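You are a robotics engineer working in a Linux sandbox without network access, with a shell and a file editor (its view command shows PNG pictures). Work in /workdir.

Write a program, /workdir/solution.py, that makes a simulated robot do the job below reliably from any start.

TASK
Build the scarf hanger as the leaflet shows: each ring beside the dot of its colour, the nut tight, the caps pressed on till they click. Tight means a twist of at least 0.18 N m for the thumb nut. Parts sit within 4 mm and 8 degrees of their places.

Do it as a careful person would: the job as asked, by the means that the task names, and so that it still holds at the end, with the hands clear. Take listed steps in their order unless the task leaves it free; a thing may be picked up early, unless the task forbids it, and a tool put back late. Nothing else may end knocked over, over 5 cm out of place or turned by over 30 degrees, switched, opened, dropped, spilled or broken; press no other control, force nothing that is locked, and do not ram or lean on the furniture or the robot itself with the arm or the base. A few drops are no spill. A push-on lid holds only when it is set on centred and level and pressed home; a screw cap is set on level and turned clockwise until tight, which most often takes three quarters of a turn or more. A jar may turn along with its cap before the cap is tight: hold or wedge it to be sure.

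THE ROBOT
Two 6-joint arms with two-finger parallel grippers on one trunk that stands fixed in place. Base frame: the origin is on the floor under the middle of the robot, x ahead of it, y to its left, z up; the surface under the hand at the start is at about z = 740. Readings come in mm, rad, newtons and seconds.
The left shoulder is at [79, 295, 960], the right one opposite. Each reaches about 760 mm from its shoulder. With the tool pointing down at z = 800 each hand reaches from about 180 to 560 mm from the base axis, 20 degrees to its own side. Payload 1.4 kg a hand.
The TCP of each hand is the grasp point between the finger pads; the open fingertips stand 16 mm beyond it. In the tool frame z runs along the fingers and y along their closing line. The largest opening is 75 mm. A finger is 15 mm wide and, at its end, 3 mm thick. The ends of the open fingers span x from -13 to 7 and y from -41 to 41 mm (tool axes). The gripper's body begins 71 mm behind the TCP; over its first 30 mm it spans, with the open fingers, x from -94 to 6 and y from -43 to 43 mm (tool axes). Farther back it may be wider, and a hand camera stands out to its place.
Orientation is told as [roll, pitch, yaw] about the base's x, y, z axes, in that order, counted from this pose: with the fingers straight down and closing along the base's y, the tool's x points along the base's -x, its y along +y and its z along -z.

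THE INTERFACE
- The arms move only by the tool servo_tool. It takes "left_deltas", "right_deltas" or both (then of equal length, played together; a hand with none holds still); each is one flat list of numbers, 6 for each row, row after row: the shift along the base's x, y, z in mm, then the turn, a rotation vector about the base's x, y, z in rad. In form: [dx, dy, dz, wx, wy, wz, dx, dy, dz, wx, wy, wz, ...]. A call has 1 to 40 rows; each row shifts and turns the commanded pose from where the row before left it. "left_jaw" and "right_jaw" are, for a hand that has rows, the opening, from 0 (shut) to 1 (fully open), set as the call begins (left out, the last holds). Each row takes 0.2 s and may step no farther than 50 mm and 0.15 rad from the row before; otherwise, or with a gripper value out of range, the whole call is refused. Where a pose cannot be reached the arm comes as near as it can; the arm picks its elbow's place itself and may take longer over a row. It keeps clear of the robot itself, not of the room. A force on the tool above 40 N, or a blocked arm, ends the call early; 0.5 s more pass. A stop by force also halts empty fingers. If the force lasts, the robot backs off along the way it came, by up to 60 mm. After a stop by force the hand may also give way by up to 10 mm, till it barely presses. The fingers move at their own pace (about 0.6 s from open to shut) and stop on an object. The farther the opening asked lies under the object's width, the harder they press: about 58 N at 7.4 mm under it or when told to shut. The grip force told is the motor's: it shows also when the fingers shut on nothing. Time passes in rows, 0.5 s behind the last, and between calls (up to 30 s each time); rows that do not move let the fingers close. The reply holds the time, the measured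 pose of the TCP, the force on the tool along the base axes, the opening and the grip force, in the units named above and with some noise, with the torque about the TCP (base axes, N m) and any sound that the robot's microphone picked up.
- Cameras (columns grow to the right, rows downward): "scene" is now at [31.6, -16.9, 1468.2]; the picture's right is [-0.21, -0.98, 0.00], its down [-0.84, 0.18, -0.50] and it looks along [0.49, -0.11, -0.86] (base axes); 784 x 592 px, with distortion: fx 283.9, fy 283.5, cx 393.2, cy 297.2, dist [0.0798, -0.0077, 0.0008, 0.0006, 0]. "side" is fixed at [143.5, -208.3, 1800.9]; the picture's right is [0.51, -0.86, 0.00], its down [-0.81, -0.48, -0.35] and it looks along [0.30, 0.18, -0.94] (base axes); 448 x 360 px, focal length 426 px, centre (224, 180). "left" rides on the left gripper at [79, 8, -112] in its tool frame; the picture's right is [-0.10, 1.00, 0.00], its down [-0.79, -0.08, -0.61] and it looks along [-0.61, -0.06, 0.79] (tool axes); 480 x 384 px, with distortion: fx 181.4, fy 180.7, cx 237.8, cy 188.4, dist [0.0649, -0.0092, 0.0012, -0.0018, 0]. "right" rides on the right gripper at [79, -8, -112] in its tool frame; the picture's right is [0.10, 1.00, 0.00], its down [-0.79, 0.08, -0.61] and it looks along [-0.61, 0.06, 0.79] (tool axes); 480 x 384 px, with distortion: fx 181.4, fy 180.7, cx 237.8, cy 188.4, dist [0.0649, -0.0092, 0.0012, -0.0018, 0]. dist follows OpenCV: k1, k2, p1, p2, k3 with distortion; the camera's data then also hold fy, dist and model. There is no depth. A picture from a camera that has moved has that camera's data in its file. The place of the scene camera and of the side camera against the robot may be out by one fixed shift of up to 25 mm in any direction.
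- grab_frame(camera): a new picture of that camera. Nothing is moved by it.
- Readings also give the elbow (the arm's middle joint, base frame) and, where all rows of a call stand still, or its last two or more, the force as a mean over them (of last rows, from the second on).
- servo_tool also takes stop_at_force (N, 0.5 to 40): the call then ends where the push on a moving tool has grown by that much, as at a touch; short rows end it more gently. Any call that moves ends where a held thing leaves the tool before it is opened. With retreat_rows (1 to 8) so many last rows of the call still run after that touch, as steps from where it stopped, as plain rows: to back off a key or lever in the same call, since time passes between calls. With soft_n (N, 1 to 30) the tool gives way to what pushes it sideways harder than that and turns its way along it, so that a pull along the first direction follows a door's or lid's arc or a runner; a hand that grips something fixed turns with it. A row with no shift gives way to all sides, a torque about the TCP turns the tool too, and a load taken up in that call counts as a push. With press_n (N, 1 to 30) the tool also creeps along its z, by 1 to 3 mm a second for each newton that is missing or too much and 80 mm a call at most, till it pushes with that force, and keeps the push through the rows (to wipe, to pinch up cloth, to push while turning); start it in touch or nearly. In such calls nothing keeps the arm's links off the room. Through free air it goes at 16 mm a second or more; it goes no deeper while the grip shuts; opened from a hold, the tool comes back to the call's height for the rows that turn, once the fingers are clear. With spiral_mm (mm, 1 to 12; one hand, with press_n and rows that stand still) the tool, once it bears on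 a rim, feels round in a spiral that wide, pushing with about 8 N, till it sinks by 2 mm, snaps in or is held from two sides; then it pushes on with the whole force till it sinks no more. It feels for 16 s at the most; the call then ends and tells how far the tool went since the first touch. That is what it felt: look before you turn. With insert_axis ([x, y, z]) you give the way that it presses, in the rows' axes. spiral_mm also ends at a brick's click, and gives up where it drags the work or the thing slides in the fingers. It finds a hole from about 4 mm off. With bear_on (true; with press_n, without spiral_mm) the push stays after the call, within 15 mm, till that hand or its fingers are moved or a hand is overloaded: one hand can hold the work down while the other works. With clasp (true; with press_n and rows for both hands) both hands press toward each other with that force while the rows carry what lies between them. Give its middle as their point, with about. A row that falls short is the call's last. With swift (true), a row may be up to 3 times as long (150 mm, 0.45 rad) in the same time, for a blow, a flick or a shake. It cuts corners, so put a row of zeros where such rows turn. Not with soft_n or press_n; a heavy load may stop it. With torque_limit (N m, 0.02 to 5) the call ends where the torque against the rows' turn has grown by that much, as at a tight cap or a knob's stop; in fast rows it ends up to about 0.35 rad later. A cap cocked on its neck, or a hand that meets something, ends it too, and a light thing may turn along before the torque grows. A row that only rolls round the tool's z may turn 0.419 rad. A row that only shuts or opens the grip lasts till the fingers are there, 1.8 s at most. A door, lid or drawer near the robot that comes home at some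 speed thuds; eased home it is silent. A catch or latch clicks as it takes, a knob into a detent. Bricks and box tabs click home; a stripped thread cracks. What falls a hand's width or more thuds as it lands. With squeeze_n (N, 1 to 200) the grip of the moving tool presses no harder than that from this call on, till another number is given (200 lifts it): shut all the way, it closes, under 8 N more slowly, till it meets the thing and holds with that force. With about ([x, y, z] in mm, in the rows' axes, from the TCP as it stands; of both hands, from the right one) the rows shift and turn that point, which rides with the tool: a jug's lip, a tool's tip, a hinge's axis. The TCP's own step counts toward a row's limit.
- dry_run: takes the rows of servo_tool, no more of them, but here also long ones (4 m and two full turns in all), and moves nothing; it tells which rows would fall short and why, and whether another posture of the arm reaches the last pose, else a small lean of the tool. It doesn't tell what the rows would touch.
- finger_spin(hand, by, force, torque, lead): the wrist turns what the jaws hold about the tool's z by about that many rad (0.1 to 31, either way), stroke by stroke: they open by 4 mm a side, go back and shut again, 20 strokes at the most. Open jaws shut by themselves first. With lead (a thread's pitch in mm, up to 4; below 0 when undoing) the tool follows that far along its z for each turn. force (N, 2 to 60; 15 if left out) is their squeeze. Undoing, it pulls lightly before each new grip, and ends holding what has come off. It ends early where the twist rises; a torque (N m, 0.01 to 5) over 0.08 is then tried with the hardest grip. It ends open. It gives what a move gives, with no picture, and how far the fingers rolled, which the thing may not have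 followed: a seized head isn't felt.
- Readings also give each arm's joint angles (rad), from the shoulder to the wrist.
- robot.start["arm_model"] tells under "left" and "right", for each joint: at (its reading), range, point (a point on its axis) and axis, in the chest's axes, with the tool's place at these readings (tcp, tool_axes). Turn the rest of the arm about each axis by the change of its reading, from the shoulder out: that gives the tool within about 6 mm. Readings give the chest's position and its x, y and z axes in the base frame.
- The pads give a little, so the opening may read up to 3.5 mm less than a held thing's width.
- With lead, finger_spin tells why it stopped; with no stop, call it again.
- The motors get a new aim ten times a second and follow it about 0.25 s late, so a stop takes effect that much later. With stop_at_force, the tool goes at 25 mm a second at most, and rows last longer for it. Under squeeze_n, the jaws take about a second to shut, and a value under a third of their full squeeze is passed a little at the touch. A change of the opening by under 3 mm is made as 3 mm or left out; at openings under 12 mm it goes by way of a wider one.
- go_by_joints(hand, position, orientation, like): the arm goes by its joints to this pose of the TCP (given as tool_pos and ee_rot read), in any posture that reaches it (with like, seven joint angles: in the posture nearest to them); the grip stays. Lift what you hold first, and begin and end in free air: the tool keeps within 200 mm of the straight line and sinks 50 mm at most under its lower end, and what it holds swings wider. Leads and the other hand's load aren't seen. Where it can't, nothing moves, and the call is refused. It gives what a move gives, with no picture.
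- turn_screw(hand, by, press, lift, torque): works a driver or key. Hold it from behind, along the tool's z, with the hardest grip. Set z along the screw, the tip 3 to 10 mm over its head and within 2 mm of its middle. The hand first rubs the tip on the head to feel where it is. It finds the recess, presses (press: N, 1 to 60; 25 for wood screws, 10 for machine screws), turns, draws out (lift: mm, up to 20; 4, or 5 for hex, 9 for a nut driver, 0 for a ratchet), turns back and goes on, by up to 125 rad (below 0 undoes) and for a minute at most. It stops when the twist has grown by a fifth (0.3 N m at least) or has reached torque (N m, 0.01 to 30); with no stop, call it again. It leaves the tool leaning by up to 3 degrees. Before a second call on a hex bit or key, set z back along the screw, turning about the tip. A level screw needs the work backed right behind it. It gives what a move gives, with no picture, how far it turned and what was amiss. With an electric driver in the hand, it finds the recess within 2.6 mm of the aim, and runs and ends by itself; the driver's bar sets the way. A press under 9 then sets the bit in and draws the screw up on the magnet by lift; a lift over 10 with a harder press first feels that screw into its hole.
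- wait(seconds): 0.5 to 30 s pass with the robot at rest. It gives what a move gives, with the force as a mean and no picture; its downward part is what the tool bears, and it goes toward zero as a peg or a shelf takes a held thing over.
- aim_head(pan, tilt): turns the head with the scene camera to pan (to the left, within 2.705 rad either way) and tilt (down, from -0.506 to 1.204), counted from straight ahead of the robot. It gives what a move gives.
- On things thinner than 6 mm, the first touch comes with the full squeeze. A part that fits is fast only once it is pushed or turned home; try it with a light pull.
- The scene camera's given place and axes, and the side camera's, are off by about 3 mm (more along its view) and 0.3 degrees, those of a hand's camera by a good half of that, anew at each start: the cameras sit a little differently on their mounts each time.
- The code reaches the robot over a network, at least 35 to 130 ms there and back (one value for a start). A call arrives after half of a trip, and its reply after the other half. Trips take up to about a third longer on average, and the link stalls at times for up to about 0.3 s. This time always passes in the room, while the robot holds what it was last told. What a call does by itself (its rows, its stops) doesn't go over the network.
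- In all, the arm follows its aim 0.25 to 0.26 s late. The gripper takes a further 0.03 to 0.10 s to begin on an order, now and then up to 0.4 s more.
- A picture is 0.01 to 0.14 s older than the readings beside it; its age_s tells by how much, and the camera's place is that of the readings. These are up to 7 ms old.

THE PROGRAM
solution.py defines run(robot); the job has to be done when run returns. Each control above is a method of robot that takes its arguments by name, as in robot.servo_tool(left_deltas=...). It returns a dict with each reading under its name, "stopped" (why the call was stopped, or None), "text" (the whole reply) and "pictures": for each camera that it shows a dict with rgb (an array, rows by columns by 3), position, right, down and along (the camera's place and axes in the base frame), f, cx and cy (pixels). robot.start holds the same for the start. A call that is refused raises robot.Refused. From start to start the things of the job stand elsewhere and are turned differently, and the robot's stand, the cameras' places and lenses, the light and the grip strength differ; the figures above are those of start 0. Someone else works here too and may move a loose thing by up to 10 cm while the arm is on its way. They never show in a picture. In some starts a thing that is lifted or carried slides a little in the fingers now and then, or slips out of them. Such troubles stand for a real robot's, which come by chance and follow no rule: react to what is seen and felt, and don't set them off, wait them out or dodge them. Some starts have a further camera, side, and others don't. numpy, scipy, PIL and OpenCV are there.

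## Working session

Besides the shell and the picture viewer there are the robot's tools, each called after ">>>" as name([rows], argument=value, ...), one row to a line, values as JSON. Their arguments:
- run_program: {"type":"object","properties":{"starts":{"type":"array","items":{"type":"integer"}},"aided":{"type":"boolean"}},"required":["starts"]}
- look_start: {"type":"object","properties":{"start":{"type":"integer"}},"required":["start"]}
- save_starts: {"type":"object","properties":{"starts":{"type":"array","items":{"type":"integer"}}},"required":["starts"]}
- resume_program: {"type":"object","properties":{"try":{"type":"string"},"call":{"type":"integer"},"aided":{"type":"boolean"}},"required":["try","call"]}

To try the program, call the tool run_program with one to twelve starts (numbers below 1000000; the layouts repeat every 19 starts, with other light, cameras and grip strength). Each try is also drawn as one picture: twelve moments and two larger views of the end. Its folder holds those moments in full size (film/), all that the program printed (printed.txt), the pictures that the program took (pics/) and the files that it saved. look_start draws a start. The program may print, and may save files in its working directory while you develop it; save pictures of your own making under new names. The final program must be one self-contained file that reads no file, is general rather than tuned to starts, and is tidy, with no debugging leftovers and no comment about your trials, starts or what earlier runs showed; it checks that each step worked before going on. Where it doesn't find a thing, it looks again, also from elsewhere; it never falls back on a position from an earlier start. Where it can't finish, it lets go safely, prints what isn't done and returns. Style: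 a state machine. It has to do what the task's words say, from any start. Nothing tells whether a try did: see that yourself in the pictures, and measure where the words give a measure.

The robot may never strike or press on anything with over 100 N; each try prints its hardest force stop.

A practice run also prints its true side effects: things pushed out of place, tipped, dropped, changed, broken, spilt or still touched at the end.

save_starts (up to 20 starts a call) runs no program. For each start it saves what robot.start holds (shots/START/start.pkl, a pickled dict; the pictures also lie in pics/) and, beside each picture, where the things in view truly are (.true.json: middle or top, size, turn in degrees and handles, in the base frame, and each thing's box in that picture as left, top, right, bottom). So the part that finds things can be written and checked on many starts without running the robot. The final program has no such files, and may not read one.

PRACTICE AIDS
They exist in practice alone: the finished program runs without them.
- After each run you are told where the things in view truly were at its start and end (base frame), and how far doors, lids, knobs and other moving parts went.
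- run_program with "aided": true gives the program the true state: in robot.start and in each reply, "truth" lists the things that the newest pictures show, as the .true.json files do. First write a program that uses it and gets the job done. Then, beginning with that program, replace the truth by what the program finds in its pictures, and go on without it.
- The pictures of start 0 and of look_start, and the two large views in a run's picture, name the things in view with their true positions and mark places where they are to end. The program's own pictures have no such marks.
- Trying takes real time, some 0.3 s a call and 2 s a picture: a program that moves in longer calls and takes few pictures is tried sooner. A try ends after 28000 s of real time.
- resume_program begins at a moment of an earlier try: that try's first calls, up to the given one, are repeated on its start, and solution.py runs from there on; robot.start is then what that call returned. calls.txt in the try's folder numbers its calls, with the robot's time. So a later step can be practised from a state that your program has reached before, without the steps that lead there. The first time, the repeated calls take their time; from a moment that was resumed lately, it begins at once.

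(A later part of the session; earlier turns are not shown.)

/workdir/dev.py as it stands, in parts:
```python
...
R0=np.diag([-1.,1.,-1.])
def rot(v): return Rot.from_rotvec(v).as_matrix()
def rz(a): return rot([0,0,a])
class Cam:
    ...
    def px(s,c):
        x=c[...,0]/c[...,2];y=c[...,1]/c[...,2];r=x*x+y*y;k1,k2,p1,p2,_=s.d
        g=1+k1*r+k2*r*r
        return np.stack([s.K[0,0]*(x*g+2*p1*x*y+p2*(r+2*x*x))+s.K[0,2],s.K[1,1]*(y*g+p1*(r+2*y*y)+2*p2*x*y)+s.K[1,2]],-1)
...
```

View /workdir/tmp/a.png

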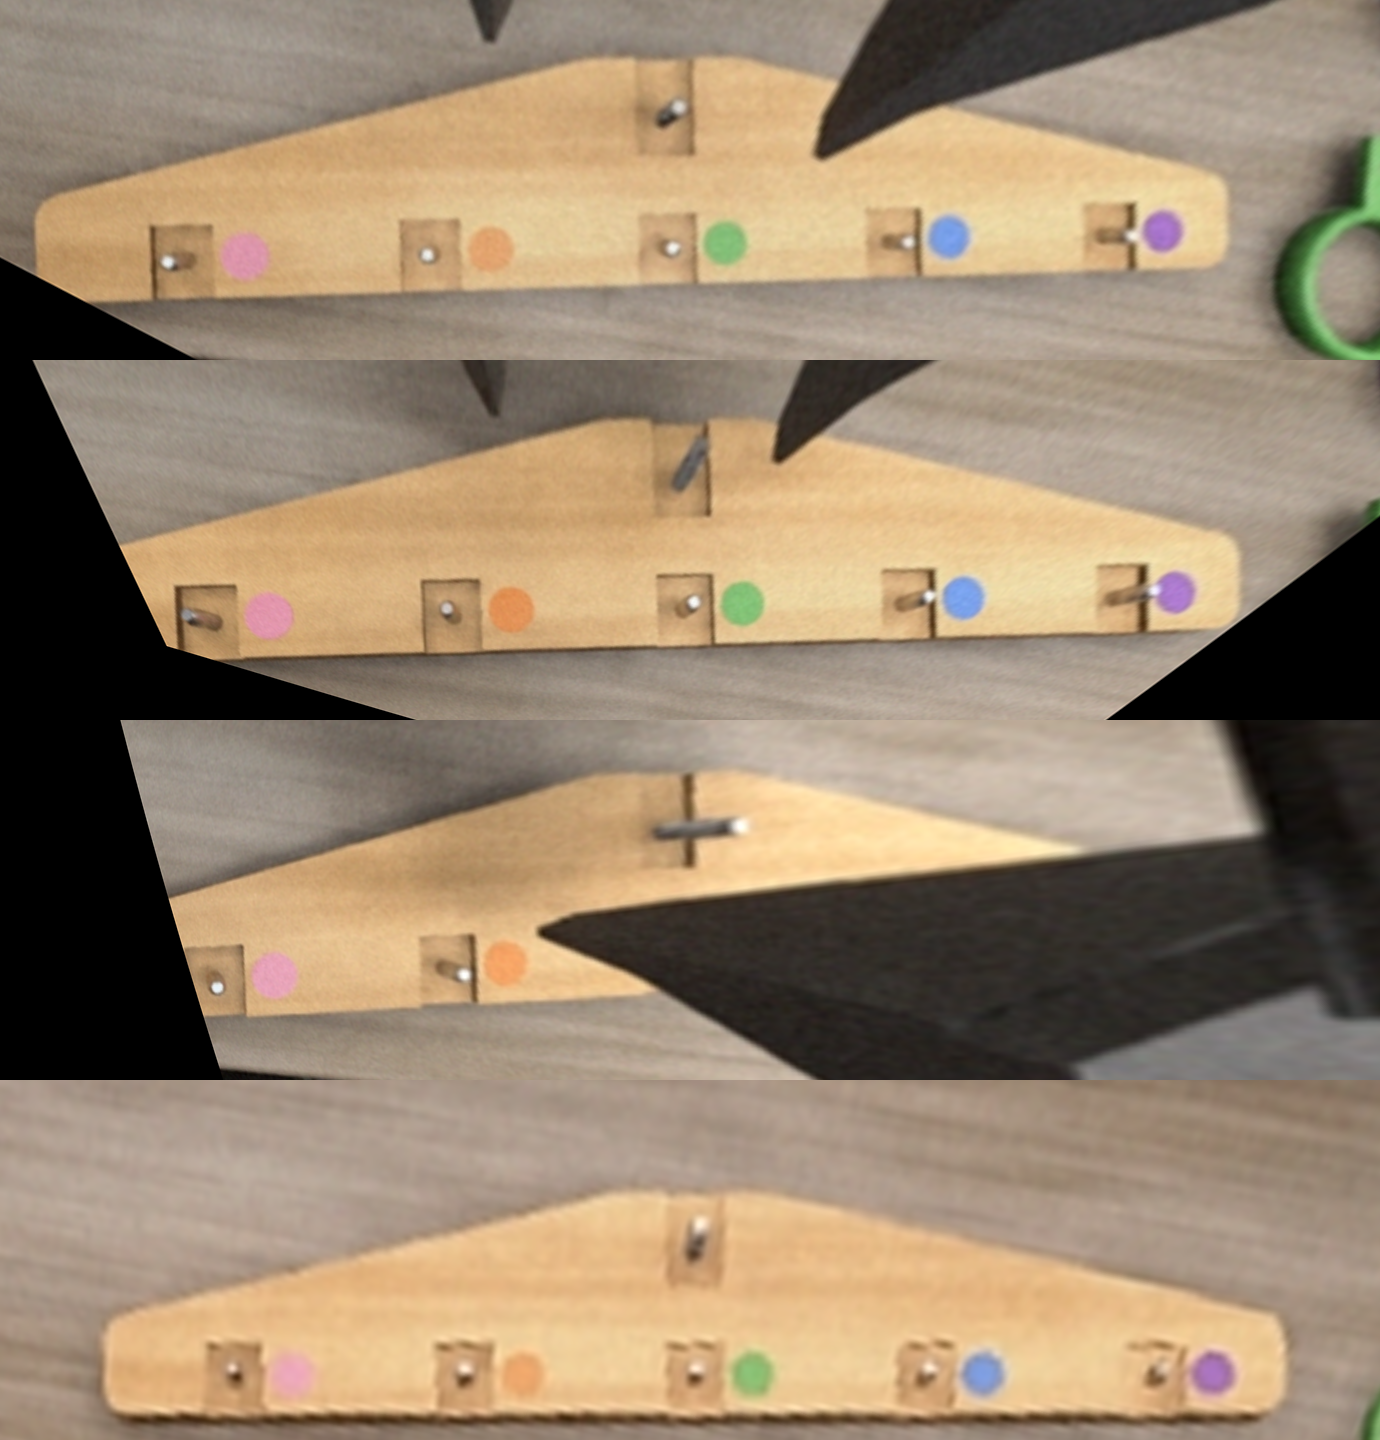

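```bash
cd /workdir; cat >> dev.py <<'E'
BASE={'left':np.array([60,300,960.]),'right':np.array([60,-300,960.])}
SG={'left':-1,'right':1}
def ry(a): return rot([0,a,0])
def rx(a): return rot([a,0,0])
def own(h,q):
    s=SG[h];return np.array([s*q[0],q[1],q[3]-np.pi/2,q[4]-np.pi/2,-s*(q[5]-np.pi/2),-s*q[6]])
def fk(h,a):
    R=rz(a[0]);p=BASE[h]+R@[20,0,0];R=R@ry(a[1]);p=p+R@[0,0,264];R=R@ry(a[2]);p=p+R@[245,0,60];R=R@ry(a[3]);p=p+R@[0,0,-74]
    R=R@rx(a[4])@rz(a[5]);return p+R@[-44,0,-166.3],R@R0
def ik(h,p,R):
    w=p+R@[-44,0,-166.3]-BASE[h];a=np.arctan2(w[1],w[0])
    b,c,d=Rot.from_matrix(rz(-a)@R@R0).as_euler('YXZ')
    r=np.hypot(w[0],w[1])-20+74*np.sin(b);z=w[2]+74*np.cos(b);D=np.hypot(r,z);F=np.hypot(245,60)
    if D>264+F: return None,D
    q2=np.arctan2(r,z)-np.arccos((264**2+D*D-F*F)/(2*264*D))
    q4=np.pi-np.arccos((264**2+F*F-D*D)/(2*264*F))-np.arctan2(245,60)
    return np.array([a,q2,q4,b-q2-q4,c,d]),D
def ok(h,p,R):
    a,D=ik(h,p,R)
    return a is not None and D<503 and a[3]<-0.08 and a[3]>-3.05 and abs(a[4])<1.45 and abs(a[5])<2.0 and a[2]<1.4
def pose(r,h): return np.array(r[h+'_tool_pos']),Rot.from_euler('xyz',r[h+'_ee_rot']).as_matrix()@R0
E
python3 - <<'E'
from dev import *
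L=pickle.load(open('runs/003_start10/log.pkl','rb'))
for r in L:
    if 'time' in r:
        for h in('left',):
            a=own(h,r[h+'_joint angles']);p,R=fk(h,a);P,Q=pose(r,h)
            print(p-P,np.degrees(Rot.from_matrix(R@Q.T).as_rotvec()),ik(h,P,Q)[0]-a,round(ik(h,P,Q)[1]),a)
a=own('right',L[-3]['right_joint angles']);print(fk('right',a)[0],L[-3]['right_tool_pos'],ik('right',*pose(L[-3],'right')))
E
cat > exp_cal.py <<'E'
def run(robot):
    last=[robot.start];log=[]
    def go(h,p,R,**k):
        p=np.array(p,float);p0,Q=pose(last[0],h)
        w=Rot.from_matrix(R@Q.T).as_rotvec();d=p-p0
        n=int(max(np.linalg.norm(d)/30,np.linalg.norm(w)/0.12))+1
        rows=list(np.r_[d,w]/n)*n+[0.]*12
        r=robot.servo_tool(**{h+'_deltas':[float(x) for x in rows]},**k);last[0]=r
        P,Q=pose(r,h)
        print(h,p,P-p,np.degrees(Rot.from_matrix(Q@R.T).as_rotvec()),r[h+'_ft_force'],r['stopped'])
        return r
    T=[t for t in robot.start['truth'] if t['name']=='hanger bar'][0]
    c=np.array(T['centre']);rng=np.random.default_rng(1)
    for h,s in(('left',1),('right',-1)):
        go(h,(300,-s*380,930),R0) if 0 else None
    go('left',(300,330,930),R0);go('right',(300,-380,930),R0)
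    for h,s in(('left',1),('right',-1)):
        n=0
        while n<28:
            p=c+[rng.uniform(-50,50),rng.uniform(-150,150)+s*40,0];p[2]=rng.uniform(805,880)
            a=np.arctan2(*(p-BASE[h])[1::-1])
            R=rz(a)@ry(rng.uniform(-.4,.2))@rx(rng.uniform(-.15,.15))@rz(rng.uniform(-1.6,1.6))@R0
            w=p+R@[-44,0,-166];cam=p+R@[79,0,-112]
            if not ok(h,p,R) or w[0]>c[0]+70 or cam[0]>c[0]+80 or abs(Rot.from_matrix(R@R0).as_euler('xyz')[2])>1.2: continue
            r=go(h,p,R);g=robot.grab_frame(camera=h);log.append((h,{k:v for k,v in r.items() if k!='truth'},g['pictures'][h]));n+=1
        go(h,(300,s*380,930),R0)
    pickle.dump((T,log),open('log.pkl','wb'))
E
cat dev.py exp_cal.py > solution.py
```

```text
[-0.19  0.04  0.1 ] [-0.03  0.05  0.06] [-0.  0. -0. -0.  0. -0.] 375 [-0.45  0.33  0.19 -0.51 -0.    0.44]
[-0.18  0.31 -0.57] [0.11 0.12 0.09] [-0. -0.  0. -0. -0. -0.] 352 [-0.61  0.27  0.31 -1.07  0.17  0.31]
[0.12 0.2  0.51] [ 0.04 -0.09  0.11] [ 0.  0.  0. -0. -0. -0.] 377 [-0.8   0.43  0.17 -1.12  0.34  0.54]
[-0.04  0.05 -0.11] [-0.07 -0.01  0.07] [-0.    0.   -0.01  0.    0.   -0.  ] 502 [-0.7   1.15 -0.85 -0.05 -0.14  0.5 ]
[ 0.27 -0.42  0.52] [-0.04 -0.02  0.03] [ 0. -0.  0. -0.  0. -0.] 428 [-0.74  0.81 -0.15 -0.7   0.03  0.73]
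[0.39 0.07 0.04] [ 0.05 -0.13  0.1 ] [-0.  0. -0.  0. -0. -0.] 396 [-0.71  0.69  0.06 -0.8  -0.02 -0.33]
[ 0.19  0.22 -0.2 ] [ 0.06 -0.1   0.02] [-0.  0. -0.  0. -0. -0.] 363 [-0.43  0.43  0.26 -0.73  0.02  0.42]
[-0.38 -0.05 -0.2 ] [0.04 0.08 0.01] [ 0. -0. -0. -0. -0. -0.] 310 [-0.16  0.47  0.52 -1.04  0.02  0.16]
[-0.33 -0.48 -0.48] [-0.09  0.04 -0.02] [ 0. -0. -0.  0.  0. -0.] 448 [ 0.22  0.91 -0.29 -0.68 -0.01 -0.22]
[0.09 0.5  0.06] [ 0.09 -0.03 -0.01] [-0.  0. -0.  0. -0.  0.] 498 [ 0.05  1.13 -0.79 -0.25 -0.   -0.01]
[-0.06 -0.68 -0.29] [-0.03  0.08 -0.  ] [ 0. -0.  0. -0.  0. -0.] 400 [ 0.    0.43  0.04 -0.52 -0.   -0.01]
[0.06 0.01 0.36] [-0.09 -0.03  0.11] [-0.  0.  0. -0.  0. -0.] 400 [ 0.01  0.43  0.04 -0.52 -0.   -0.01]
[0.16 0.01 0.46] [-0.09 -0.03  0.11] [-0.  0.  0. -0.  0. -0.] 400 [ 0.01  0.43  0.04 -0.52 -0.   -0.01]
[ 0.26 -0.58  0.46] [-0.09 -0.03 -0.01] [ 0. -0.  0. -0.  0. -0.] 400 [ 0.    0.43  0.04 -0.52 -0.   -0.01]
[ 440.39 -356.62  846.14] [440.2, -356.5, 845.9] (array([-0.12,  1.05, -0.7 , -0.04, -0.04,  0.11]), np.float64(490.4183146166724))
```

>>> run_program(starts=[10,14], aided=true)

```text
start 10: the program ran to its end; ended at 156 s after 116 calls; force stops 0; side effects: none; picture: runs/004_start10/film.png
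truly, at the start (base frame, mm): hanger bar middle [334.0, -24.0, 755.0], turned -81.0 degrees; hanger ring middle [511.0, -405.0, 746.0], turned -94.0 degrees; hanger ring middle [568.0, -303.0, 746.0], turned 113.0 degrees; hanger ring middle [341.0, -286.0, 746.0], turned -88.0 degrees; hanger ring middle [338.0, -429.0, 746.0], turned -15.0 degrees; hanger ring middle [455.0, -314.0, 746.0], turned -87.0 degrees; hanger hook middle [573.0, 327.0, 746.0], turned 125.0 degrees; clamp disc middle [470.0, 417.0, 744.0], turned -49.0 degrees; thumb nut middle [536.0, 237.0, 746.0], turned 165.0 degrees; ring cap middle [339.0, 266.0, 747.0], turned -72.0 degrees; ring cap middle [355.0, 221.0, 747.0], turned 98.0 degrees; ring cap middle [321.0, 308.0, 747.0], turned -54.0 degrees; ring cap middle [409.0, 384.0, 747.0], turned -38.0 degrees; ring cap middle [466.0, 353.0, 747.0], turned -103.0 degrees; lip balm middle [240.0, -625.0, 772.0], turned -90.0 degrees; perfume roller middle [80.0, -625.0, 774.0], turned -90.0 degrees
truly, at the end (base frame, mm): hanger bar middle [334.0, -24.0, 755.0], turned -81.0 degrees; hanger ring middle [511.0, -405.0, 746.0], turned -94.0 degrees; hanger ring middle [568.0, -303.0, 746.0], turned 113.0 degrees; hanger ring middle [341.0, -286.0, 746.0], turned -88.0 degrees; hanger ring middle [338.0, -429.0, 746.0], turned -15.0 degrees; hanger ring middle [455.0, -314.0, 746.0], turned -87.0 degrees; hanger hook middle [573.0, 327.0, 746.0], turned 125.0 degrees; clamp disc middle [470.0, 417.0, 744.0], turned -49.0 degrees; thumb nut middle [536.0, 237.0, 746.0], turned 165.0 degrees; ring cap middle [339.0, 266.0, 747.0], turned -72.0 degrees; ring cap middle [355.0, 221.0, 747.0], turned 98.0 degrees; ring cap middle [321.0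, 308.0, 747.0], turned -54.0 degrees; ring cap middle [409.0, 384.0, 747.0], turned -38.0 degrees; ring cap middle [466.0, 353.0, 747.0], turned -103.0 degrees; red tape gun middle [174.0, 584.0, 769.0], turned 10.0 degrees; lip balm middle [240.0, -625.0, 772.0], turned -90.0 degrees
[0.5, -0.2, -1.3] None
right [ 358.59 -175.96  865.48] [-0.29  1.36  1.52] [ 0.8  -0.32  0.16] [-0.1, 0.1, -0.3] None
right [ 303.67 -140.95  842.05] [-0.37  0.55 -0.55] [-0.55  0.52  0.31] [1.3, 0.6, 1.0] None
right [305.32  19.57 825.84] [ 2.58 -1.37  2.46] [ 0.1  -0.44 -0.19] [0.7, -1.3, 0.2] None
right [301.44 -68.44 833.22] [-2.24  2.24 -2.82] [-0.12  0.47  0.42] [1.9, 0.3, -0.3] None
right [303.74 -70.85 833.94] [-1.34 -1.55 -1.34] [-0.06  0.09 -0.61] [1.0, -0.5, 0.0] None
right [331.66 -22.16 833.8 ] [ 1.64 -0.24  3.2 ] [ 0.56 -0.16 -0.26] [-1.7, -1.0, -0.3] None
right [ 348.62 -130.37  858.35] [ 0.08  0.97 -3.05] [-0.28 -0.05  0.49] [1.7, 0.1, 0.3] None
right [ 324.11 -108.69  878.06] [ 0.49 -1.11  2.24] [-0.14  0.08 -0.23] [1.6, 1.7, -1.8] None
right [ 293.17 -151.    879.38] [-1.57  2.2  -0.18] [ 0.04 -0.15  0.28] [-0.5, 0.2, -1.0] None
right [352.14 -82.02 836.23] [ 1.46 -2.38  1.77] [ 0.22  0.22 -0.41] [-1.0, -1.1, 0.4] None
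right [310.07 -96.58 845.  ] [ 1.03  1.18 -3.1 ] [-0.24  0.21  0.27] [2.8, 2.7, 0.0] None
right [331.27  26.   853.22] [ 0.93 -2.7   2.98] [-0.32 -0.7  -0.21] [0.2, 0.4, -0.6] None
right [294.41 -95.88 815.29] [-4.01  3.68 -2.29] [0.18 0.87 0.34] [0.8, 0.8, -0.1] None
right [300.66  60.66 816.79] [ 3.34 -1.06  1.91] [ 0.6 -0.1 -0.4] [-3.8, -5.8, -0.1] None
right [339.37  63.79 805.15] [-2.57  0.71 -3.95] [-0.58  0.13 -0.08] [1.3, 1.1, -0.8] None
right [372.82  57.75 872.79] [-2.72 -1.05 -0.19] [0.22 0.27 0.05] [0.0, 0.5, -0.9] None
right [304.75 -45.51 863.34] [ 4.75 -0.09  0.86] [-0.48 -0.37  0.66] [0.7, 0.4, -0.2] None
right [ 292.4  -120.21  824.14] [-2.5   2.61  1.76] [ 0.37 -0.06 -0.12] [0.7, 0.8, -0.6] None
right [ 321.04 -115.95  858.78] [ 1.56 -3.75 -2.68] [-0.28  0.09 -0.33] [0.6, -0.2, -0.2] None
right [297.8  -86.73 845.12] [-0.7   1.53  2.88] [ 0.82 -0.48  0.48] [-0.9, -0.3, 0.8] None
right [325.37  -7.96 829.7 ] [ 1.43 -1.44  0.6 ] [0.01 0.07 0.12] [-1.4, -0.6, 0.1] None
right [301.72  32.74 827.53] [-0.12 -0.14  1.07] [ 0.14  0.32 -0.55] [-0.5, -1.7, -1.2] None
right [ 335.78 -175.42  844.37] [-1.68  1.62 -3.27] [-0.48  0.25  0.17] [0.4, 0.7, -0.3] None
right [327.44  47.26 833.78] [ 1.76 -2.56  4.72] [ 0.46 -0.24 -0.04] [-0.6, -1.5, -0.5] None
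right [356.55 -68.85 864.05] [-1.35  3.15 -3.55] [-0.31  0.68 -0.06] [1.2, 0.8, -0.4] None
right [ 373.47 -132.43  879.  ] [ 1.73  1.23 -0.9 ] [-0.32 -0.16  0.23] [0.7, 0.4, 0.5] None
right [ 300. -380.  930.] [-1.  -0.9  1. ] [ 0.29 -0.12 -0.52] [-2.3, 0.9, -1.8] None

start 14: the program ran to its end; ended at 167 s after 116 calls; force stops 0; side effects: none; picture: runs/004_start14/film.png
truly, at the start (base frame, mm): hanger bar middle [440.0, -3.0, 755.0], turned -90.0 degrees; hanger ring middle [484.0, -406.0, 746.0], turned 9.0 degrees; hanger ring middle [609.0, -337.0, 746.0], turned -119.0 degrees; hanger ring middle [396.0, -277.0, 746.0], turned 19.0 degrees; hanger ring middle [369.0, -402.0, 746.0], turned -150.0 degrees; hanger ring middle [497.0, -303.0, 746.0], turned -86.0 degrees; hanger hook middle [603.0, 378.0, 746.0], turned 63.0 degrees; clamp disc middle [455.0, 393.0, 744.0], turned -165.0 degrees; thumb nut middle [540.0, 289.0, 746.0], turned 11.0 degrees; ring cap middle [359.0, 172.0, 747.0], turned 24.0 degrees; ring cap middle [566.0, 238.0, 747.0], turned -81.0 degrees; ring cap middle [343.0, 338.0, 747.0], turned 68.0 degrees; ring cap middle [468.0, 260.0, 747.0], turned 81.0 degrees; ring cap middle [349.0, 425.0, 747.0], turned -90.0 degrees; red tape gun middle [224.0, 584.0, 769.0], turned 10.0 degrees; leaflet middle [625.0, -21.0, 888.0], turned -94.0 degrees
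truly, at the end (base frame, mm): hanger bar middle [440.0, -3.0, 755.0], turned -90.0 degrees; hanger ring middle [484.0, -406.0, 746.0], turned 9.0 degrees; hanger ring middle [609.0, -337.0, 746.0], turned -119.0 degrees; hanger ring middle [396.0, -277.0, 746.0], turned 19.0 degrees; hanger ring middle [369.0, -402.0, 746.0], turned -150.0 degrees; hanger ring middle [497.0, -303.0, 746.0], turned -86.0 degrees; hanger hook middle [603.0, 378.0, 746.0], turned 63.0 degrees; clamp disc middle [455.0, 393.0, 744.0], turned -165.0 degrees; thumb nut middle [540.0, 289.0, 746.0], turned 11.0 degrees; ring cap middle [359.0, 172.0, 747.0], turned 24.0 degrees; ring cap middle [566.0, 238.0, 747.0], turned -81.0 degrees; ring cap middle [343.0, 338.0, 747.0], turned 68.0 degrees; ring cap middle [468.0, 260.0, 747.0], turned 81.0 degrees; ring cap middle [349.0, 425.0, 747.0], turned -90.0 degrees; red tape gun middle [224.0, 584.0, 769.0], turned 10.0 degrees; lip balm middle [290.0, -625.0, 772.0], turned -90.0 degrees
-0.37] [0.1, 1.2, 0.8] None
right [430.11 -87.69 878.06] [-0.31 -0.21 -0.16] [-0.59  0.05  0.34] [0.5, 0.6, -0.2] None
right [ 399.17 -130.    879.38] [-0.57  0.8   3.62] [-0.11 -0.45 -0.14] [-1.4, -0.6, -0.4] None
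right [416.07 -75.58 845.  ] [ 1.33 -0.42 -2.2 ] [-0.21  0.6  -0.41] [1.3, -0.1, 0.4] None
right [400.41 -74.88 815.29] [ 1.79 -0.02  2.51] [-0.04 -0.8   0.24] [0.3, -0.9, 0.7] None
right [445.37  84.79 805.15] [-0.07 -0.79  1.55] [-0.31 -0.06 -0.32] [-0.9, -1.4, -0.5] None
right [398.4  -99.21 824.14] [-2.4   0.11 -4.04] [0.35 0.47 0.26] [0.4, -0.1, -0.4] None
right [427.04 -94.95 858.78] [ 0.26 -1.45 -0.98] [-0.    0.32 -0.17] [1.6, -0.6, 0.0] None
right [403.8  -65.73 845.12] [0.9  0.33 2.68] [ 0.41 -0.4   0.34] [-2.1, -0.9, -0.2] None
right [431.37  13.04 829.7 ] [ 1.73 -0.44  1.8 ] [0.12 0.02 0.22] [-1.2, -1.6, -0.4] None
right [ 441.78 -154.42  844.37] [-3.48  0.72 -4.27] [ 0.14  0.58 -0.56] [0.4, -0.2, -0.5] None
right [462.55 -47.85 864.05] [ 2.95 -0.95  2.85] [ 0.17 -0.69 -0.17] [-1.8, -1.7, 0.3] None
right [ 479.47 -111.43  879.  ] [-2.07  1.43 -4.2 ] [-0.34  0.56  0.45] [0.2, -0.6, -0.4] None
right [472.15 -91.93 856.7 ] [ 0.65 -0.67  0.5 ] [ 0.74  0.31 -0.21] [1.3, 0.9, 0.0] None
right [ 413.66 -182.48  862.77] [-0.56  0.78  0.83] [-0.45 -0.03  0.55] [0.8, -0.1, 0.6] None
right [400.24 -35.82 869.2 ] [-0.94  0.02 -0.2 ] [ 0.2   0.48 -0.43] [0.2, 0.1, 0.7] None
right [ 437.57 -104.02  848.46] [1.43 0.72 1.74] [ 0.17 -0.34  0.24] [0.6, 0.3, 0.6] None
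right [403.29 -48.05 831.86] [ 1.21 -0.55  1.54] [ 0.04  0.05 -0.04] [-1.4, -0.7, -0.2] None
right [ 433.07 -109.37  853.89] [-0.17  0.27 -1.29] [-0.03 -0.11  0.23] [2.1, -0.2, -0.2] None
right [ 433.26 -111.    830.74] [-0.36  0.3  -1.54] [-0.21  0.35  0.13] [-0.3, 0.5, 0.4] None
right [423.37 -97.38 864.5 ] [ 0.13 -1.42 -1.  ] [ 0.31  0.7  -0.56] [1.2, 1.0, 0.1] None
right [470.09 -93.18 830.52] [-0.09  1.78  4.38] [-0.07 -0.7   0.47] [0.9, -0.9, 0.4] None
right [420.76 -88.77 819.29] [ 0.14 -1.43 -0.69] [ 0.   -0.46 -0.13] [-1.3, -1.0, 0.7] None
right [ 440.28 -169.8   875.01] [-0.88  0.3  -3.21] [0.2  0.36 0.26] [-3.1, -0.5, -1.0] None
right [473.89  29.5  877.84] [ 0.21 -0.9   2.76] [ 0.24 -0.17 -0.52] [0.7, -0.7, 0.3] None
right [ 450.59 -128.48  857.2 ] [-0.59  1.78 -3.  ] [-0.59  0.48  0.2 ] [1.0, 0.5, 0.1] None
right [465.62  83.6  836.11] [0.78 0.9  4.19] [ 0.28 -0.55  0.05] [5.2, 4.0, 0.7] None
right [ 300. -380.  930.] [-1.  -0.5 -4.3] [-0.29  0.63  0.12] [0.7, 0.1, -0.6] None
```

```bash
cd /workdir; cat > fitbar.py <<'E'
from dev import *
from scipy.optimize import least_squares
from scipy.ndimage import map_coordinates, gaussian_filter
S0=dict(T=12.,pitch=78.,py=-24.5,dx=19.,dy=-24.5,dr=7.2,pw=9.3,pt=-14.,sw=9.3,sb=6.5,top=37.5,tx=25.,ey=-5.,pz=21.,pr=2.5,sy=21.,sz=31.,sr=2.8,fl=8.,bot=-37.5,L=200.)
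def seg(a,b,n):
    a=np.array(a,float);b=np.array(b,float);t=(np.arange(n)+.5)[:,None]/n
    return a+(b-a)*t,np.tile((b-a)/np.linalg.norm(b-a),(n,1))
def circ(c,r,n):
    a=np.arange(n)*2*np.pi/n
    return np.array(c)+r*np.c_[np.cos(a),np.sin(a),0*a],np.c_[-np.sin(a),np.cos(a),0*a]
def model(s):
    T=s['T'];E=[]
    def add(k,e): E.append((k,)+e)
    for i in range(5):
        x=(i-2)*s['pitch']
        add(i,circ((x+s['dx'],s['dy'],T),s['dr'],20))
        add(6,circ((x,s['py'],s['pz']),s['pr'],8))
        w=s['pw']
        add(7,seg((x-w,s['bot']+2,T),(x-w,s['pt']-2,T),5));add(7,seg((x-w+2,s['pt'],T),(x+w-2,s['pt'],T),4));add(7,seg((x+w,s['pt']-2,T),(x+w,s['bot']+2,T),5))
    add(6,circ((0,s['sy'],s['sz']),s['sr'],8))
    w=s['sw'];add(7,seg((w,35,T),(w,s['sb']+2,T),6));add(7,seg((w-2,s['sb'],T),(2-w,s['sb'],T),4));add(7,seg((-w,s['sb']+2,T),(-w,35,T),6))
    xs=[-190,-168,-144,-90,-66,-12,12,66,90,144,168,190]
    for a,b in zip(xs[::2],xs[1::2]): add(5,seg((a,s['bot'],T),(b,s['bot'],T),8))
    L=s['L']
    add(5,seg((L,-29,T),(L,-14,T),5));add(5,seg((-L,-14,T),(-L,-29,T),5))
    a=np.array([200,s['ey'],T]);b=np.array([s['tx'],s['top'],T]);f=np.array([-1,1,1])
    add(5,seg(a+(b-a)*.07,a+(b-a)*.93,24));add(5,seg((a+(b-a)*.93)*f,(a+(b-a)*.07)*f,24))
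    add(5,seg((21,37.5,T),(12,37.5,T),2));add(5,seg((-12,37.5,T),(-21,37.5,T),2))
    return np.vstack([e[1] for e in E]),np.vstack([e[2] for e in E]),np.concatenate([[e[0]]*len(e[1]) for e in E])
# inside minus outside colour directions (log rgb)
POL=np.array([[-.1,-.2,1],[.3,-.3,-.7],[-1,.2,.1],[-1,-.1,.9],[-.5,-.7,.8],[.8,.55,.1],[.4,.5,.8],[.58,.58,.58]])
def measure(c,lg,R,t,P,Tn,K,rng,mask):
    X=P@R.T+t;uv=c.px(X);d=c.px(X+Tn@R.T*.1)-uv;d/=np.linalg.norm(d,axis=1)[:,None];n=np.c_[-d[:,1],d[:,0]]
    s=np.arange(-rng-1,rng+1.01,.5)
    G=0
    for o in(-.8,0,.8):
        q=uv[:,None]+n[:,None]*s[None,:,None]+d[:,None]*o
        G=G+np.stack([map_coordinates(lg[...,k],[q[...,1],q[...,0]],order=1,mode='nearest') for k in range(3)],-1)/3
    g=(G[:,:-2]-G[:,2:]);g=np.einsum('nsk,nk->ns',g,POL[K]/np.linalg.norm(POL[K],axis=1)[:,None])
    s=s[1:-1];i=np.argmax(g[:,1:-1]*np.exp(-.5*(s[1:-1]/rng)**2),1)+1;a=np.arange(len(g))
    y0,y1,y2=g[a,i-1],g[a,i],g[a,i+1];den=y0-2*y1+y2
    off=s[i]+.5*np.clip(.5*(y0-y2)/np.minimum(den,-1e-6),-1,1)
    ui=np.round(uv).astype(int);good=(X[:,2]>20)&(ui[:,0]>4)&(ui[:,0]<475)&(ui[:,1]>4)&(ui[:,1]<379)&(y1>5)&(y1>=y0)&(y1>=y2)
    good[good]&=~mask[ui[good,1],ui[good,0]]
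    return uv+n*off[:,None],n,good
def track(c,R,t,s,mask,ranges=(30,20,12,8,5,3,2,1.5)):
    P,Tn,K=model(s);im=c.rgb.astype(np.float32);Rp,tp=R,t
    for rng in ranges:
        lg=gaussian_filter(im,(.5+rng/15,)*2+(0,))
        m,n,g=measure(c,lg,R,t,P,Tn,K,rng,mask)
        if rng>6: g&=K<6
        def f(x):
            R2=rot(x[:3])@R;t2=rot(x[:3])@t+x[3:]
            return np.r_[((c.px(P[g]@R2.T+t2)-m[g])*n[g]).sum(1),Rot.from_matrix(R2@Rp.T).as_rotvec()*10,(R2.T@t2-Rp.T@tp)/8]
        x=least_squares(f,np.zeros(6),loss='cauchy',f_scale=max(.35,rng/5),x_scale=[.01]*3+[1]*3).x
        R,t=rot(x[:3])@R,rot(x[:3])@t+x[3:]
    r=((c.px(P@R.T+t)-m)*n).sum(1)
    return R,t,m,n,g,r
def load(run):
    T,log=pickle.load(open(f'runs/{run}/log.pkl','rb'))
    masks={}
    for h in('left','right'):
        st=np.array([p['rgb'].mean(2) for hh,r,p in log if hh==h]);masks[h]=cv2.dilate((st.std(0)<18).astype(np.uint8),np.ones((9,9)))>0
        masks[h][:155]=False
    Rb=rz(np.radians(T['yaw']));tb=np.array(T['centre'])*[1,1,0]+[0,0,740]
    return [(h,r,Cam(p),masks[h],Rb,tb) for h,r,p in log]
if __name__=='__main__':
    V=load('004_start10')+load('004_start14');s=dict(S0);poses=[]
    for h,r,c,mask,Rb,tb in V:
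        R,t,m,n,g,res=track(c,c.R.T@Rb,c.R.T@(tb-c.p),s,mask);poses.append([R,t]);print(h[0],g.sum(),(np.abs(res[g])<.7).sum(),end='; ')
    pickle.dump(poses,open('tmp/poses.pkl','wb'))
    ims=[]
    for i in range(0,112,19):
        c=V[i][2];im=cv2.resize(c.rgb[:260,:,::-1],None,fx=1.5,fy=1.5);R,t=poses[i]
        for u in c.px(model(s)[0]@R.T+t): cv2.circle(im,tuple(np.round(np.clip((u+.5)*1.5-.5,-99,2000)).astype(int)),1,(0,0,255),-1)
        ims.append(im)
    cv2.imwrite('tmp/a.png',np.vstack([np.hstack(ims[i:i+2]) for i in (0,2,4)]))
E
time python3 fitbar.py
```

```text
l 86 82; l 169 160; l 167 158; l 257 239; l 115 110; l 247 234; l 227 206; l 222 207; l 211 201; l 157 148; l 141 134; l 244 233; l 149 138; l 122 118; l 132 125; l 185 174; l 206 191; l 148 143; l 38 37; l 106 99; l 186 174; l 248 237; l 233 225; l 230 220; l 165 150; l 150 140; l 153 146; l 164 155; r 100 98; r 101 98; r 210 196; r 143 136; r 223 215; r 161 144; r 151 145; r 245 233; r 245 233; r 145 132; r 158 153; r 223 215; r 249 239; r 241 224; r 171 156; r 170 152; r 111 105; r 94 87; r 236 218; r 174 165; r 232 222; r 190 177; r 261 248; r 217 206; r 145 139; r 183 174; r 251 237; r 138 124; l 201 193; l 165 154; l 99 91; l 183 176; l 113 110; l 232 223; l 168 156; l 147 143; l 136 130; l 95 88; l 110 102; l 150 149; l 161 154; l 113 102; l 128 119; l 72 71; l 200 195; l 192 182; l 146 135; l 165 162; l 135 129; l 140 133; l 107 100; l 217 210; l 156 151; l 253 241; l 123 119; l 218 210; r 144 131; r 238 230; r 117 114; r 145 135; r 245 233; r 125 116; r 136 130; r 132 121; r 213 208; r 178 168; r 213 200; r 161 153; r 242 229; r 138 134; r 228 214; r 137 130; r 249 236; r 233 223; r 116 111; r 231 214; r 132 123; r 260 251; r 137 127; r 169 164; r 114 110; r 160 148; r 139 135; r 137 125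; /workdir/fitbar.py:43: RuntimeWarning: invalid value encountered in cast
  ui=np.round(uv).astype(int);good=(X[:,2]>20)&(ui[:,0]>4)&(ui[:,0]<475)&(ui[:,1]>4)&(ui[:,1]<379)&(y1>5)&(y1>=y0)&(y1>=y2)

real	0m13.347s
user	0m13.122s
sys	0m0.348s
```

View /workdir/tmp/a.png

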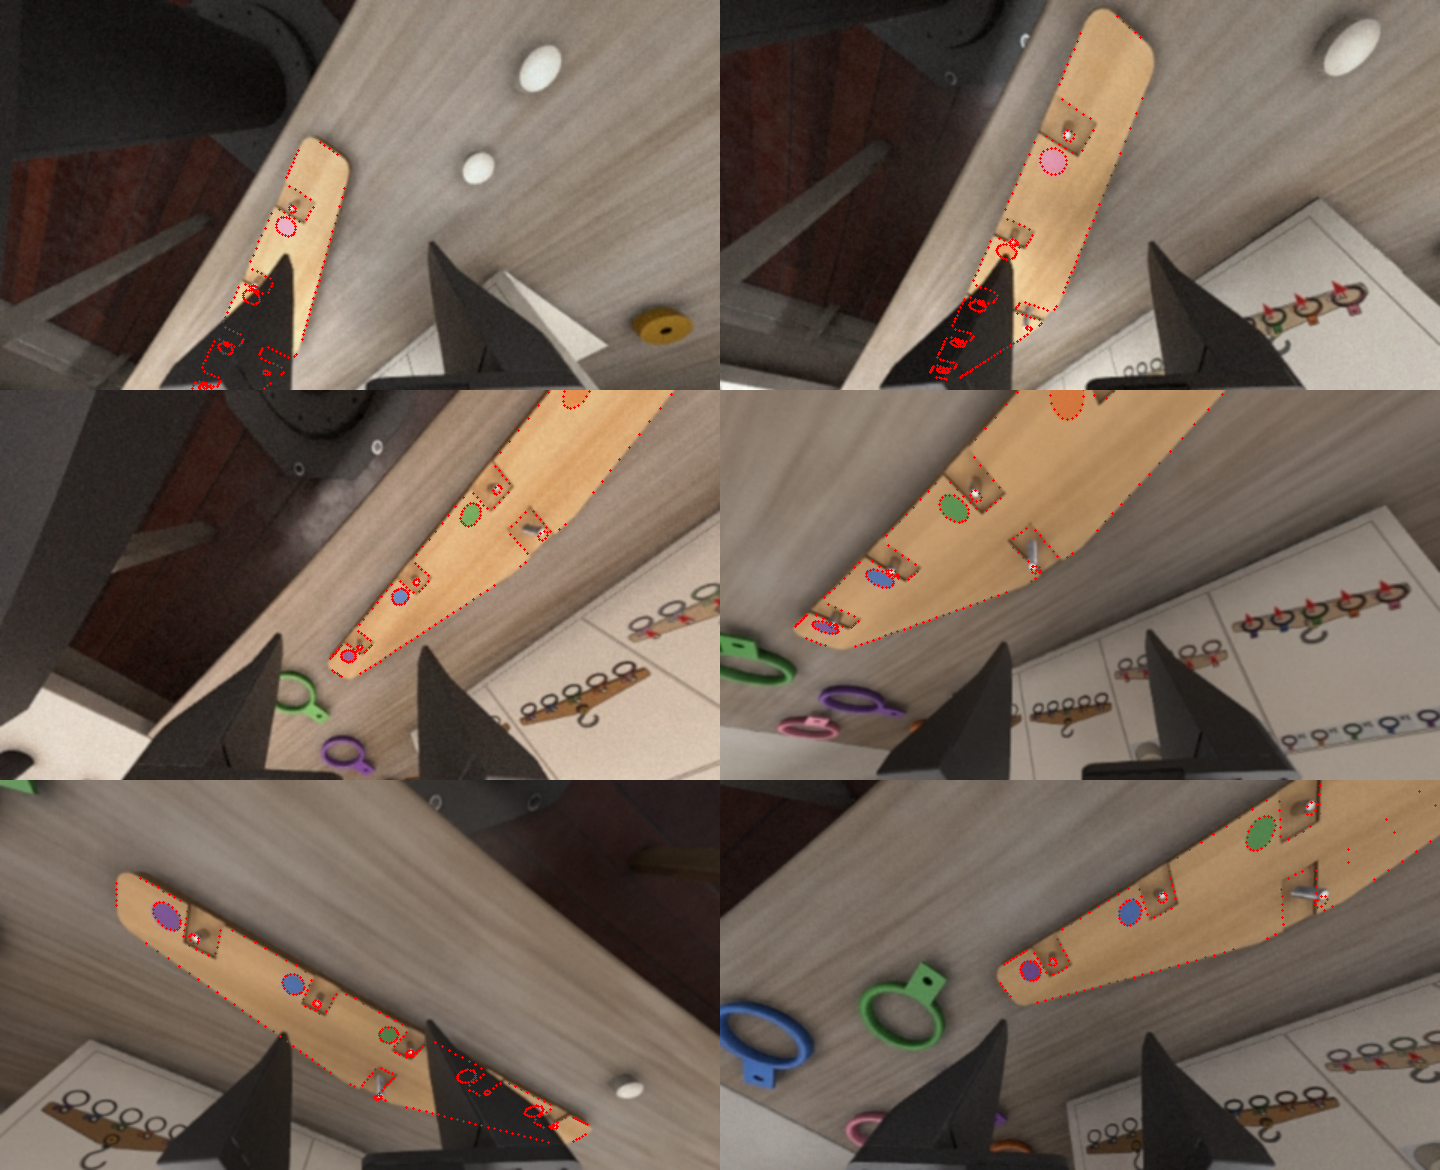

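```bash
cd /workdir; cat > fit2.py <<'E'
from fitbar import *
import warnings;warnings.simplefilter('ignore')
V=load('004_start10')+load('004_start14');poses=pickle.load(open('tmp/poses.pkl','rb'));s=dict(S0)
keys=[k for k in s if k not in('T','fl','L','bot','top')]
for it in range(4):
    H=0;b=0;P0=model(s)[0];dP=[]
    for k in keys: s2=dict(s);s2[k]+=.01;dP.append((model(s2)[0]-P0)/.01)
    for i,(h,r,c,mask,Rb,tb) in enumerate(V):
        R,t,m,n,g,res=track(c,*poses[i],s,mask,(2,1.5));poses[i]=[R,t]
        X=P0@R.T+t;u=c.px(X);f=lambda dX:((c.px(X+dX*1e-3)-u)*n).sum(1)[g]*1e3
        Jp=np.array([f(np.cross(e,X)/100) for e in np.eye(3)]+[f(e) for e in np.eye(3)]).T;Js=np.array([f(d@R.T) for d in dP]).T
        w=1/np.sqrt(1+(res[g]/.35)**2);Jp*=w[:,None];Js*=w[:,None];rr=res[g]*w
        Js-=Jp@np.linalg.lstsq(Jp,Js,rcond=None)[0];H=H+Js.T@Js;b=b+Js.T@rr
    d=-np.linalg.solve(H,b)*1.3
    for k,x in zip(keys,d): s[k]+=x
print({k:round(float(v),2) for k,v in s.items()})
out=[]
for i,(h,r,c,mask,Rb,tb) in enumerate(V):
    R,t,m,n,g,res=track(c,*poses[i],s,mask,(2,1.5))
    Rc=Rb@R.T;pc=tb-Rc@t
    P,Q=pose(r,h);Rt=Rc@c.R.T@Q;pt=pc+Rc@c.R.T@(P-c.p)
    out.append((h,r,P,Q,pt,Rt,g.sum()))
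    if i%28<7: print(i,h,g.sum(),np.median(np.abs(res[g])).round(2),pt-P,np.degrees(Rot.from_matrix(Rt@Q.T).as_rotvec()),'tool',np.degrees(Rot.from_matrix(Q.T@Rt).as_rotvec()),own(h,r[h+'_joint angles']))
pickle.dump(out,open('tmp/true.pkl','wb'))
E
time python3 fit2.py
```

```text
{'T': 12.0, 'pitch': 78.0, 'py': -25.3, 'dx': 19.51, 'dy': -24.35, 'dr': 7.3, 'pw': 9.73, 'pt': -13.75, 'sw': 9.78, 'sb': 4.99, 'top': 37.5, 'tx': 25.18, 'ey': -5.37, 'pz': 20.11, 'pr': 1.59, 'sy': 18.25, 'sz': 31.6, 'sr': 2.14, 'fl': 8.0, 'bot': -37.5, 'L': 200.0}
0 left 88 0.08 [ 2.27 -4.8  -1.72] [-2.42  0.48 -1.83] tool [ 1.81 -1.09  2.22] [-0.5   0.62  0.15 -0.6  -0.05 -0.25]
1 left 188 0.09 [-1.51 -1.34  0.44] [-1.75  0.17 -2.93] tool [ 2.49 -0.98  2.12] [-0.81  0.55  0.09 -1.03  0.08  0.14]
2 left 179 0.09 [-0.34 -3.32  0.15] [-2.92  0.15 -2.43] tool [ 2.13 -2.2   2.27] [-0.64  0.39  0.41 -0.93 -0.1  -0.32]
3 left 289 0.09 [-2.96 -2.01  2.46] [-2.13  0.38 -2.62] tool [1.61 2.04 2.18] [-0.85  0.49  0.13 -0.86 -0.03  1.43]
4 left 141 0.08 [-1.11 -2.47  3.93] [-2.64 -0.42 -2.67] tool [1.77 2.4  2.32] [-0.43  0.41  0.36 -0.98 -0.13  1.34]
5 left 277 0.09 [-3.33 -2.23  3.08] [-1.93 -0.13 -2.89] tool [2.37 1.18 2.25] [-0.77  0.25  0.61 -1.22  0.    1.04]
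6 left 264 0.08 [-2.01 -1.46 -0.12] [-2.48  0.54 -2.3 ] tool [2.68 0.45 2.09] [-0.83  0.8  -0.44 -0.46  0.    0.74]
28 right 113 0.06 [3.41 1.86 0.1 ] [-2.1  -0.9  -0.12] tool [ 0.06 -2.2  -0.6 ] [ 0.09  0.01  1.03 -1.3   0.24 -1.27]
29 right 125 0.07 [2.74 2.63 2.04] [-1.86 -1.49 -0.32] tool [-0.25 -2.36 -0.42] [ 0.29 -0.11  0.94 -1.2  -0.09 -1.26]
30 right 229 0.09 [-0.04  2.33  0.11] [-1.25 -1.4   0.48] tool [ 1.92 -0.08 -0.26] [ 0.48  0.52  0.08 -0.5  -0.08  0.32]
31 right 168 0.09 [-0.23  2.9   0.15] [-1.41 -1.48  0.4 ] tool [ 2.   -0.2  -0.54] [ 0.6   0.3   0.46 -0.84 -0.01  0.11]
32 right 267 0.08 [ 0.47  4.64 -4.38] [-1.05 -2.39  0.64] tool [ 1.73 -2.04 -0.27] [ 0.85  0.91 -0.43 -0.34 -0.01 -0.57]
33 right 190 0.08 [ 1.96  5.18 -1.91] [-1.65 -1.99  0.68] tool [-0.05 -2.57 -0.73] [ 0.64  0.4   0.4  -0.81  0.   -1.35]
34 right 192 0.08 [ 2.38  4.04 -1.28] [-1.56 -2.1   0.35] tool [ 0.24 -2.6  -0.39] [ 0.67  0.39  0.38 -0.81 -0.07 -1.2 ]
56 left 226 0.08 [3.99 2.66 1.01] [ 1.08  0.1  -1.8 ] tool [-1.12  0.82  1.58] [-0.32  0.98 -0.5  -0.31 -0.06 -0.24]
57 left 209 0.07 [ 1.43  3.86 -0.29] [ 2.16 -0.13 -1.21] tool [-1.39  0.85  1.88] [-0.63  0.81 -0.34 -0.85  0.08  0.13]
58 left 111 0.05 [2.16 2.89 0.6 ] [ 1.75 -0.18 -1.56] tool [-1.13  1.19  1.69] [-0.44  0.66 -0.03 -0.76 -0.11 -0.32]
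59 left 213 0.07 [ 2.38  4.83 -1.94] [ 1.87 -0.2  -1.39] tool [-1.19 -1.1   1.69] [-0.66  0.69 -0.18 -0.74 -0.03  1.44]
60 left 132 0.06 [ 0.72  2.4  -2.4 ] [ 1.6   1.18 -1.4 ] tool [-1.92 -0.49  1.42] [-0.3   0.68 -0.08 -0.82 -0.13  1.38]
61 left 271 0.09 [ 1.2   4.73 -1.33] [ 1.99 -0.22 -1.21] tool [-1.39 -0.66  1.76] [-0.56  0.46  0.31 -1.13  0.    1.04]
62 left 212 0.08 [1.16 2.27 0.89] [ 1.26  0.11 -1.88] tool [-1.34 -0.53  1.75] [-0.33  0.68 -0.14 -0.46 -0.08  0.85]
84 right 172 0.07 [ 1.58 -6.69  0.54] [0.42 3.1  0.01] tool [ 1.55  2.72 -0.09] [ 0.55  0.72 -0.16 -0.61 -0.07 -1.21]
85 right 267 0.08 [-0.15 -5.41 -1.9 ] [0.41 3.15 0.61] tool [-2.16  2.39 -0.27] [ 0.48  0.64 -0.09 -0.81 -0.06  0.09]
86 right 148 0.06 [ 0.43 -4.46 -0.21] [0.54 2.99 0.64] tool [2.11 2.28 0.01] [ 0.4   0.43  0.18 -0.9   0.06 -1.35]
87 right 175 0.08 [ 2.62 -2.77  3.54] [ 1.27  2.81 -0.12] tool [1.61 2.62 0.26] [ 0.31  0.54 -0.02 -0.48  0.1  -1.29]
88 right 278 0.08 [ 0.88 -7.43 -1.41] [0.14 3.09 0.41] tool [-1.08  2.93 -0.05] [ 0.56  0.56  0.08 -0.93 -0.07 -0.26]
89 right 146 0.06 [ 1.09 -5.69  1.43] [0.61 3.07 0.26] tool [ 1.2   2.9  -0.06] [ 0.48  0.67  0.02 -0.76  0.02 -1.07]
90 right 152 0.09 [  2.77 -11.8   -3.5 ] [-0.7   2.99  0.45] tool [-0.7   3.01  0.2 ] [ 0.74  1.16 -0.85 -0.61  0.07 -0.3 ]
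real	0m12.777s
user	0m12.097s
sys	0m0.880s
```

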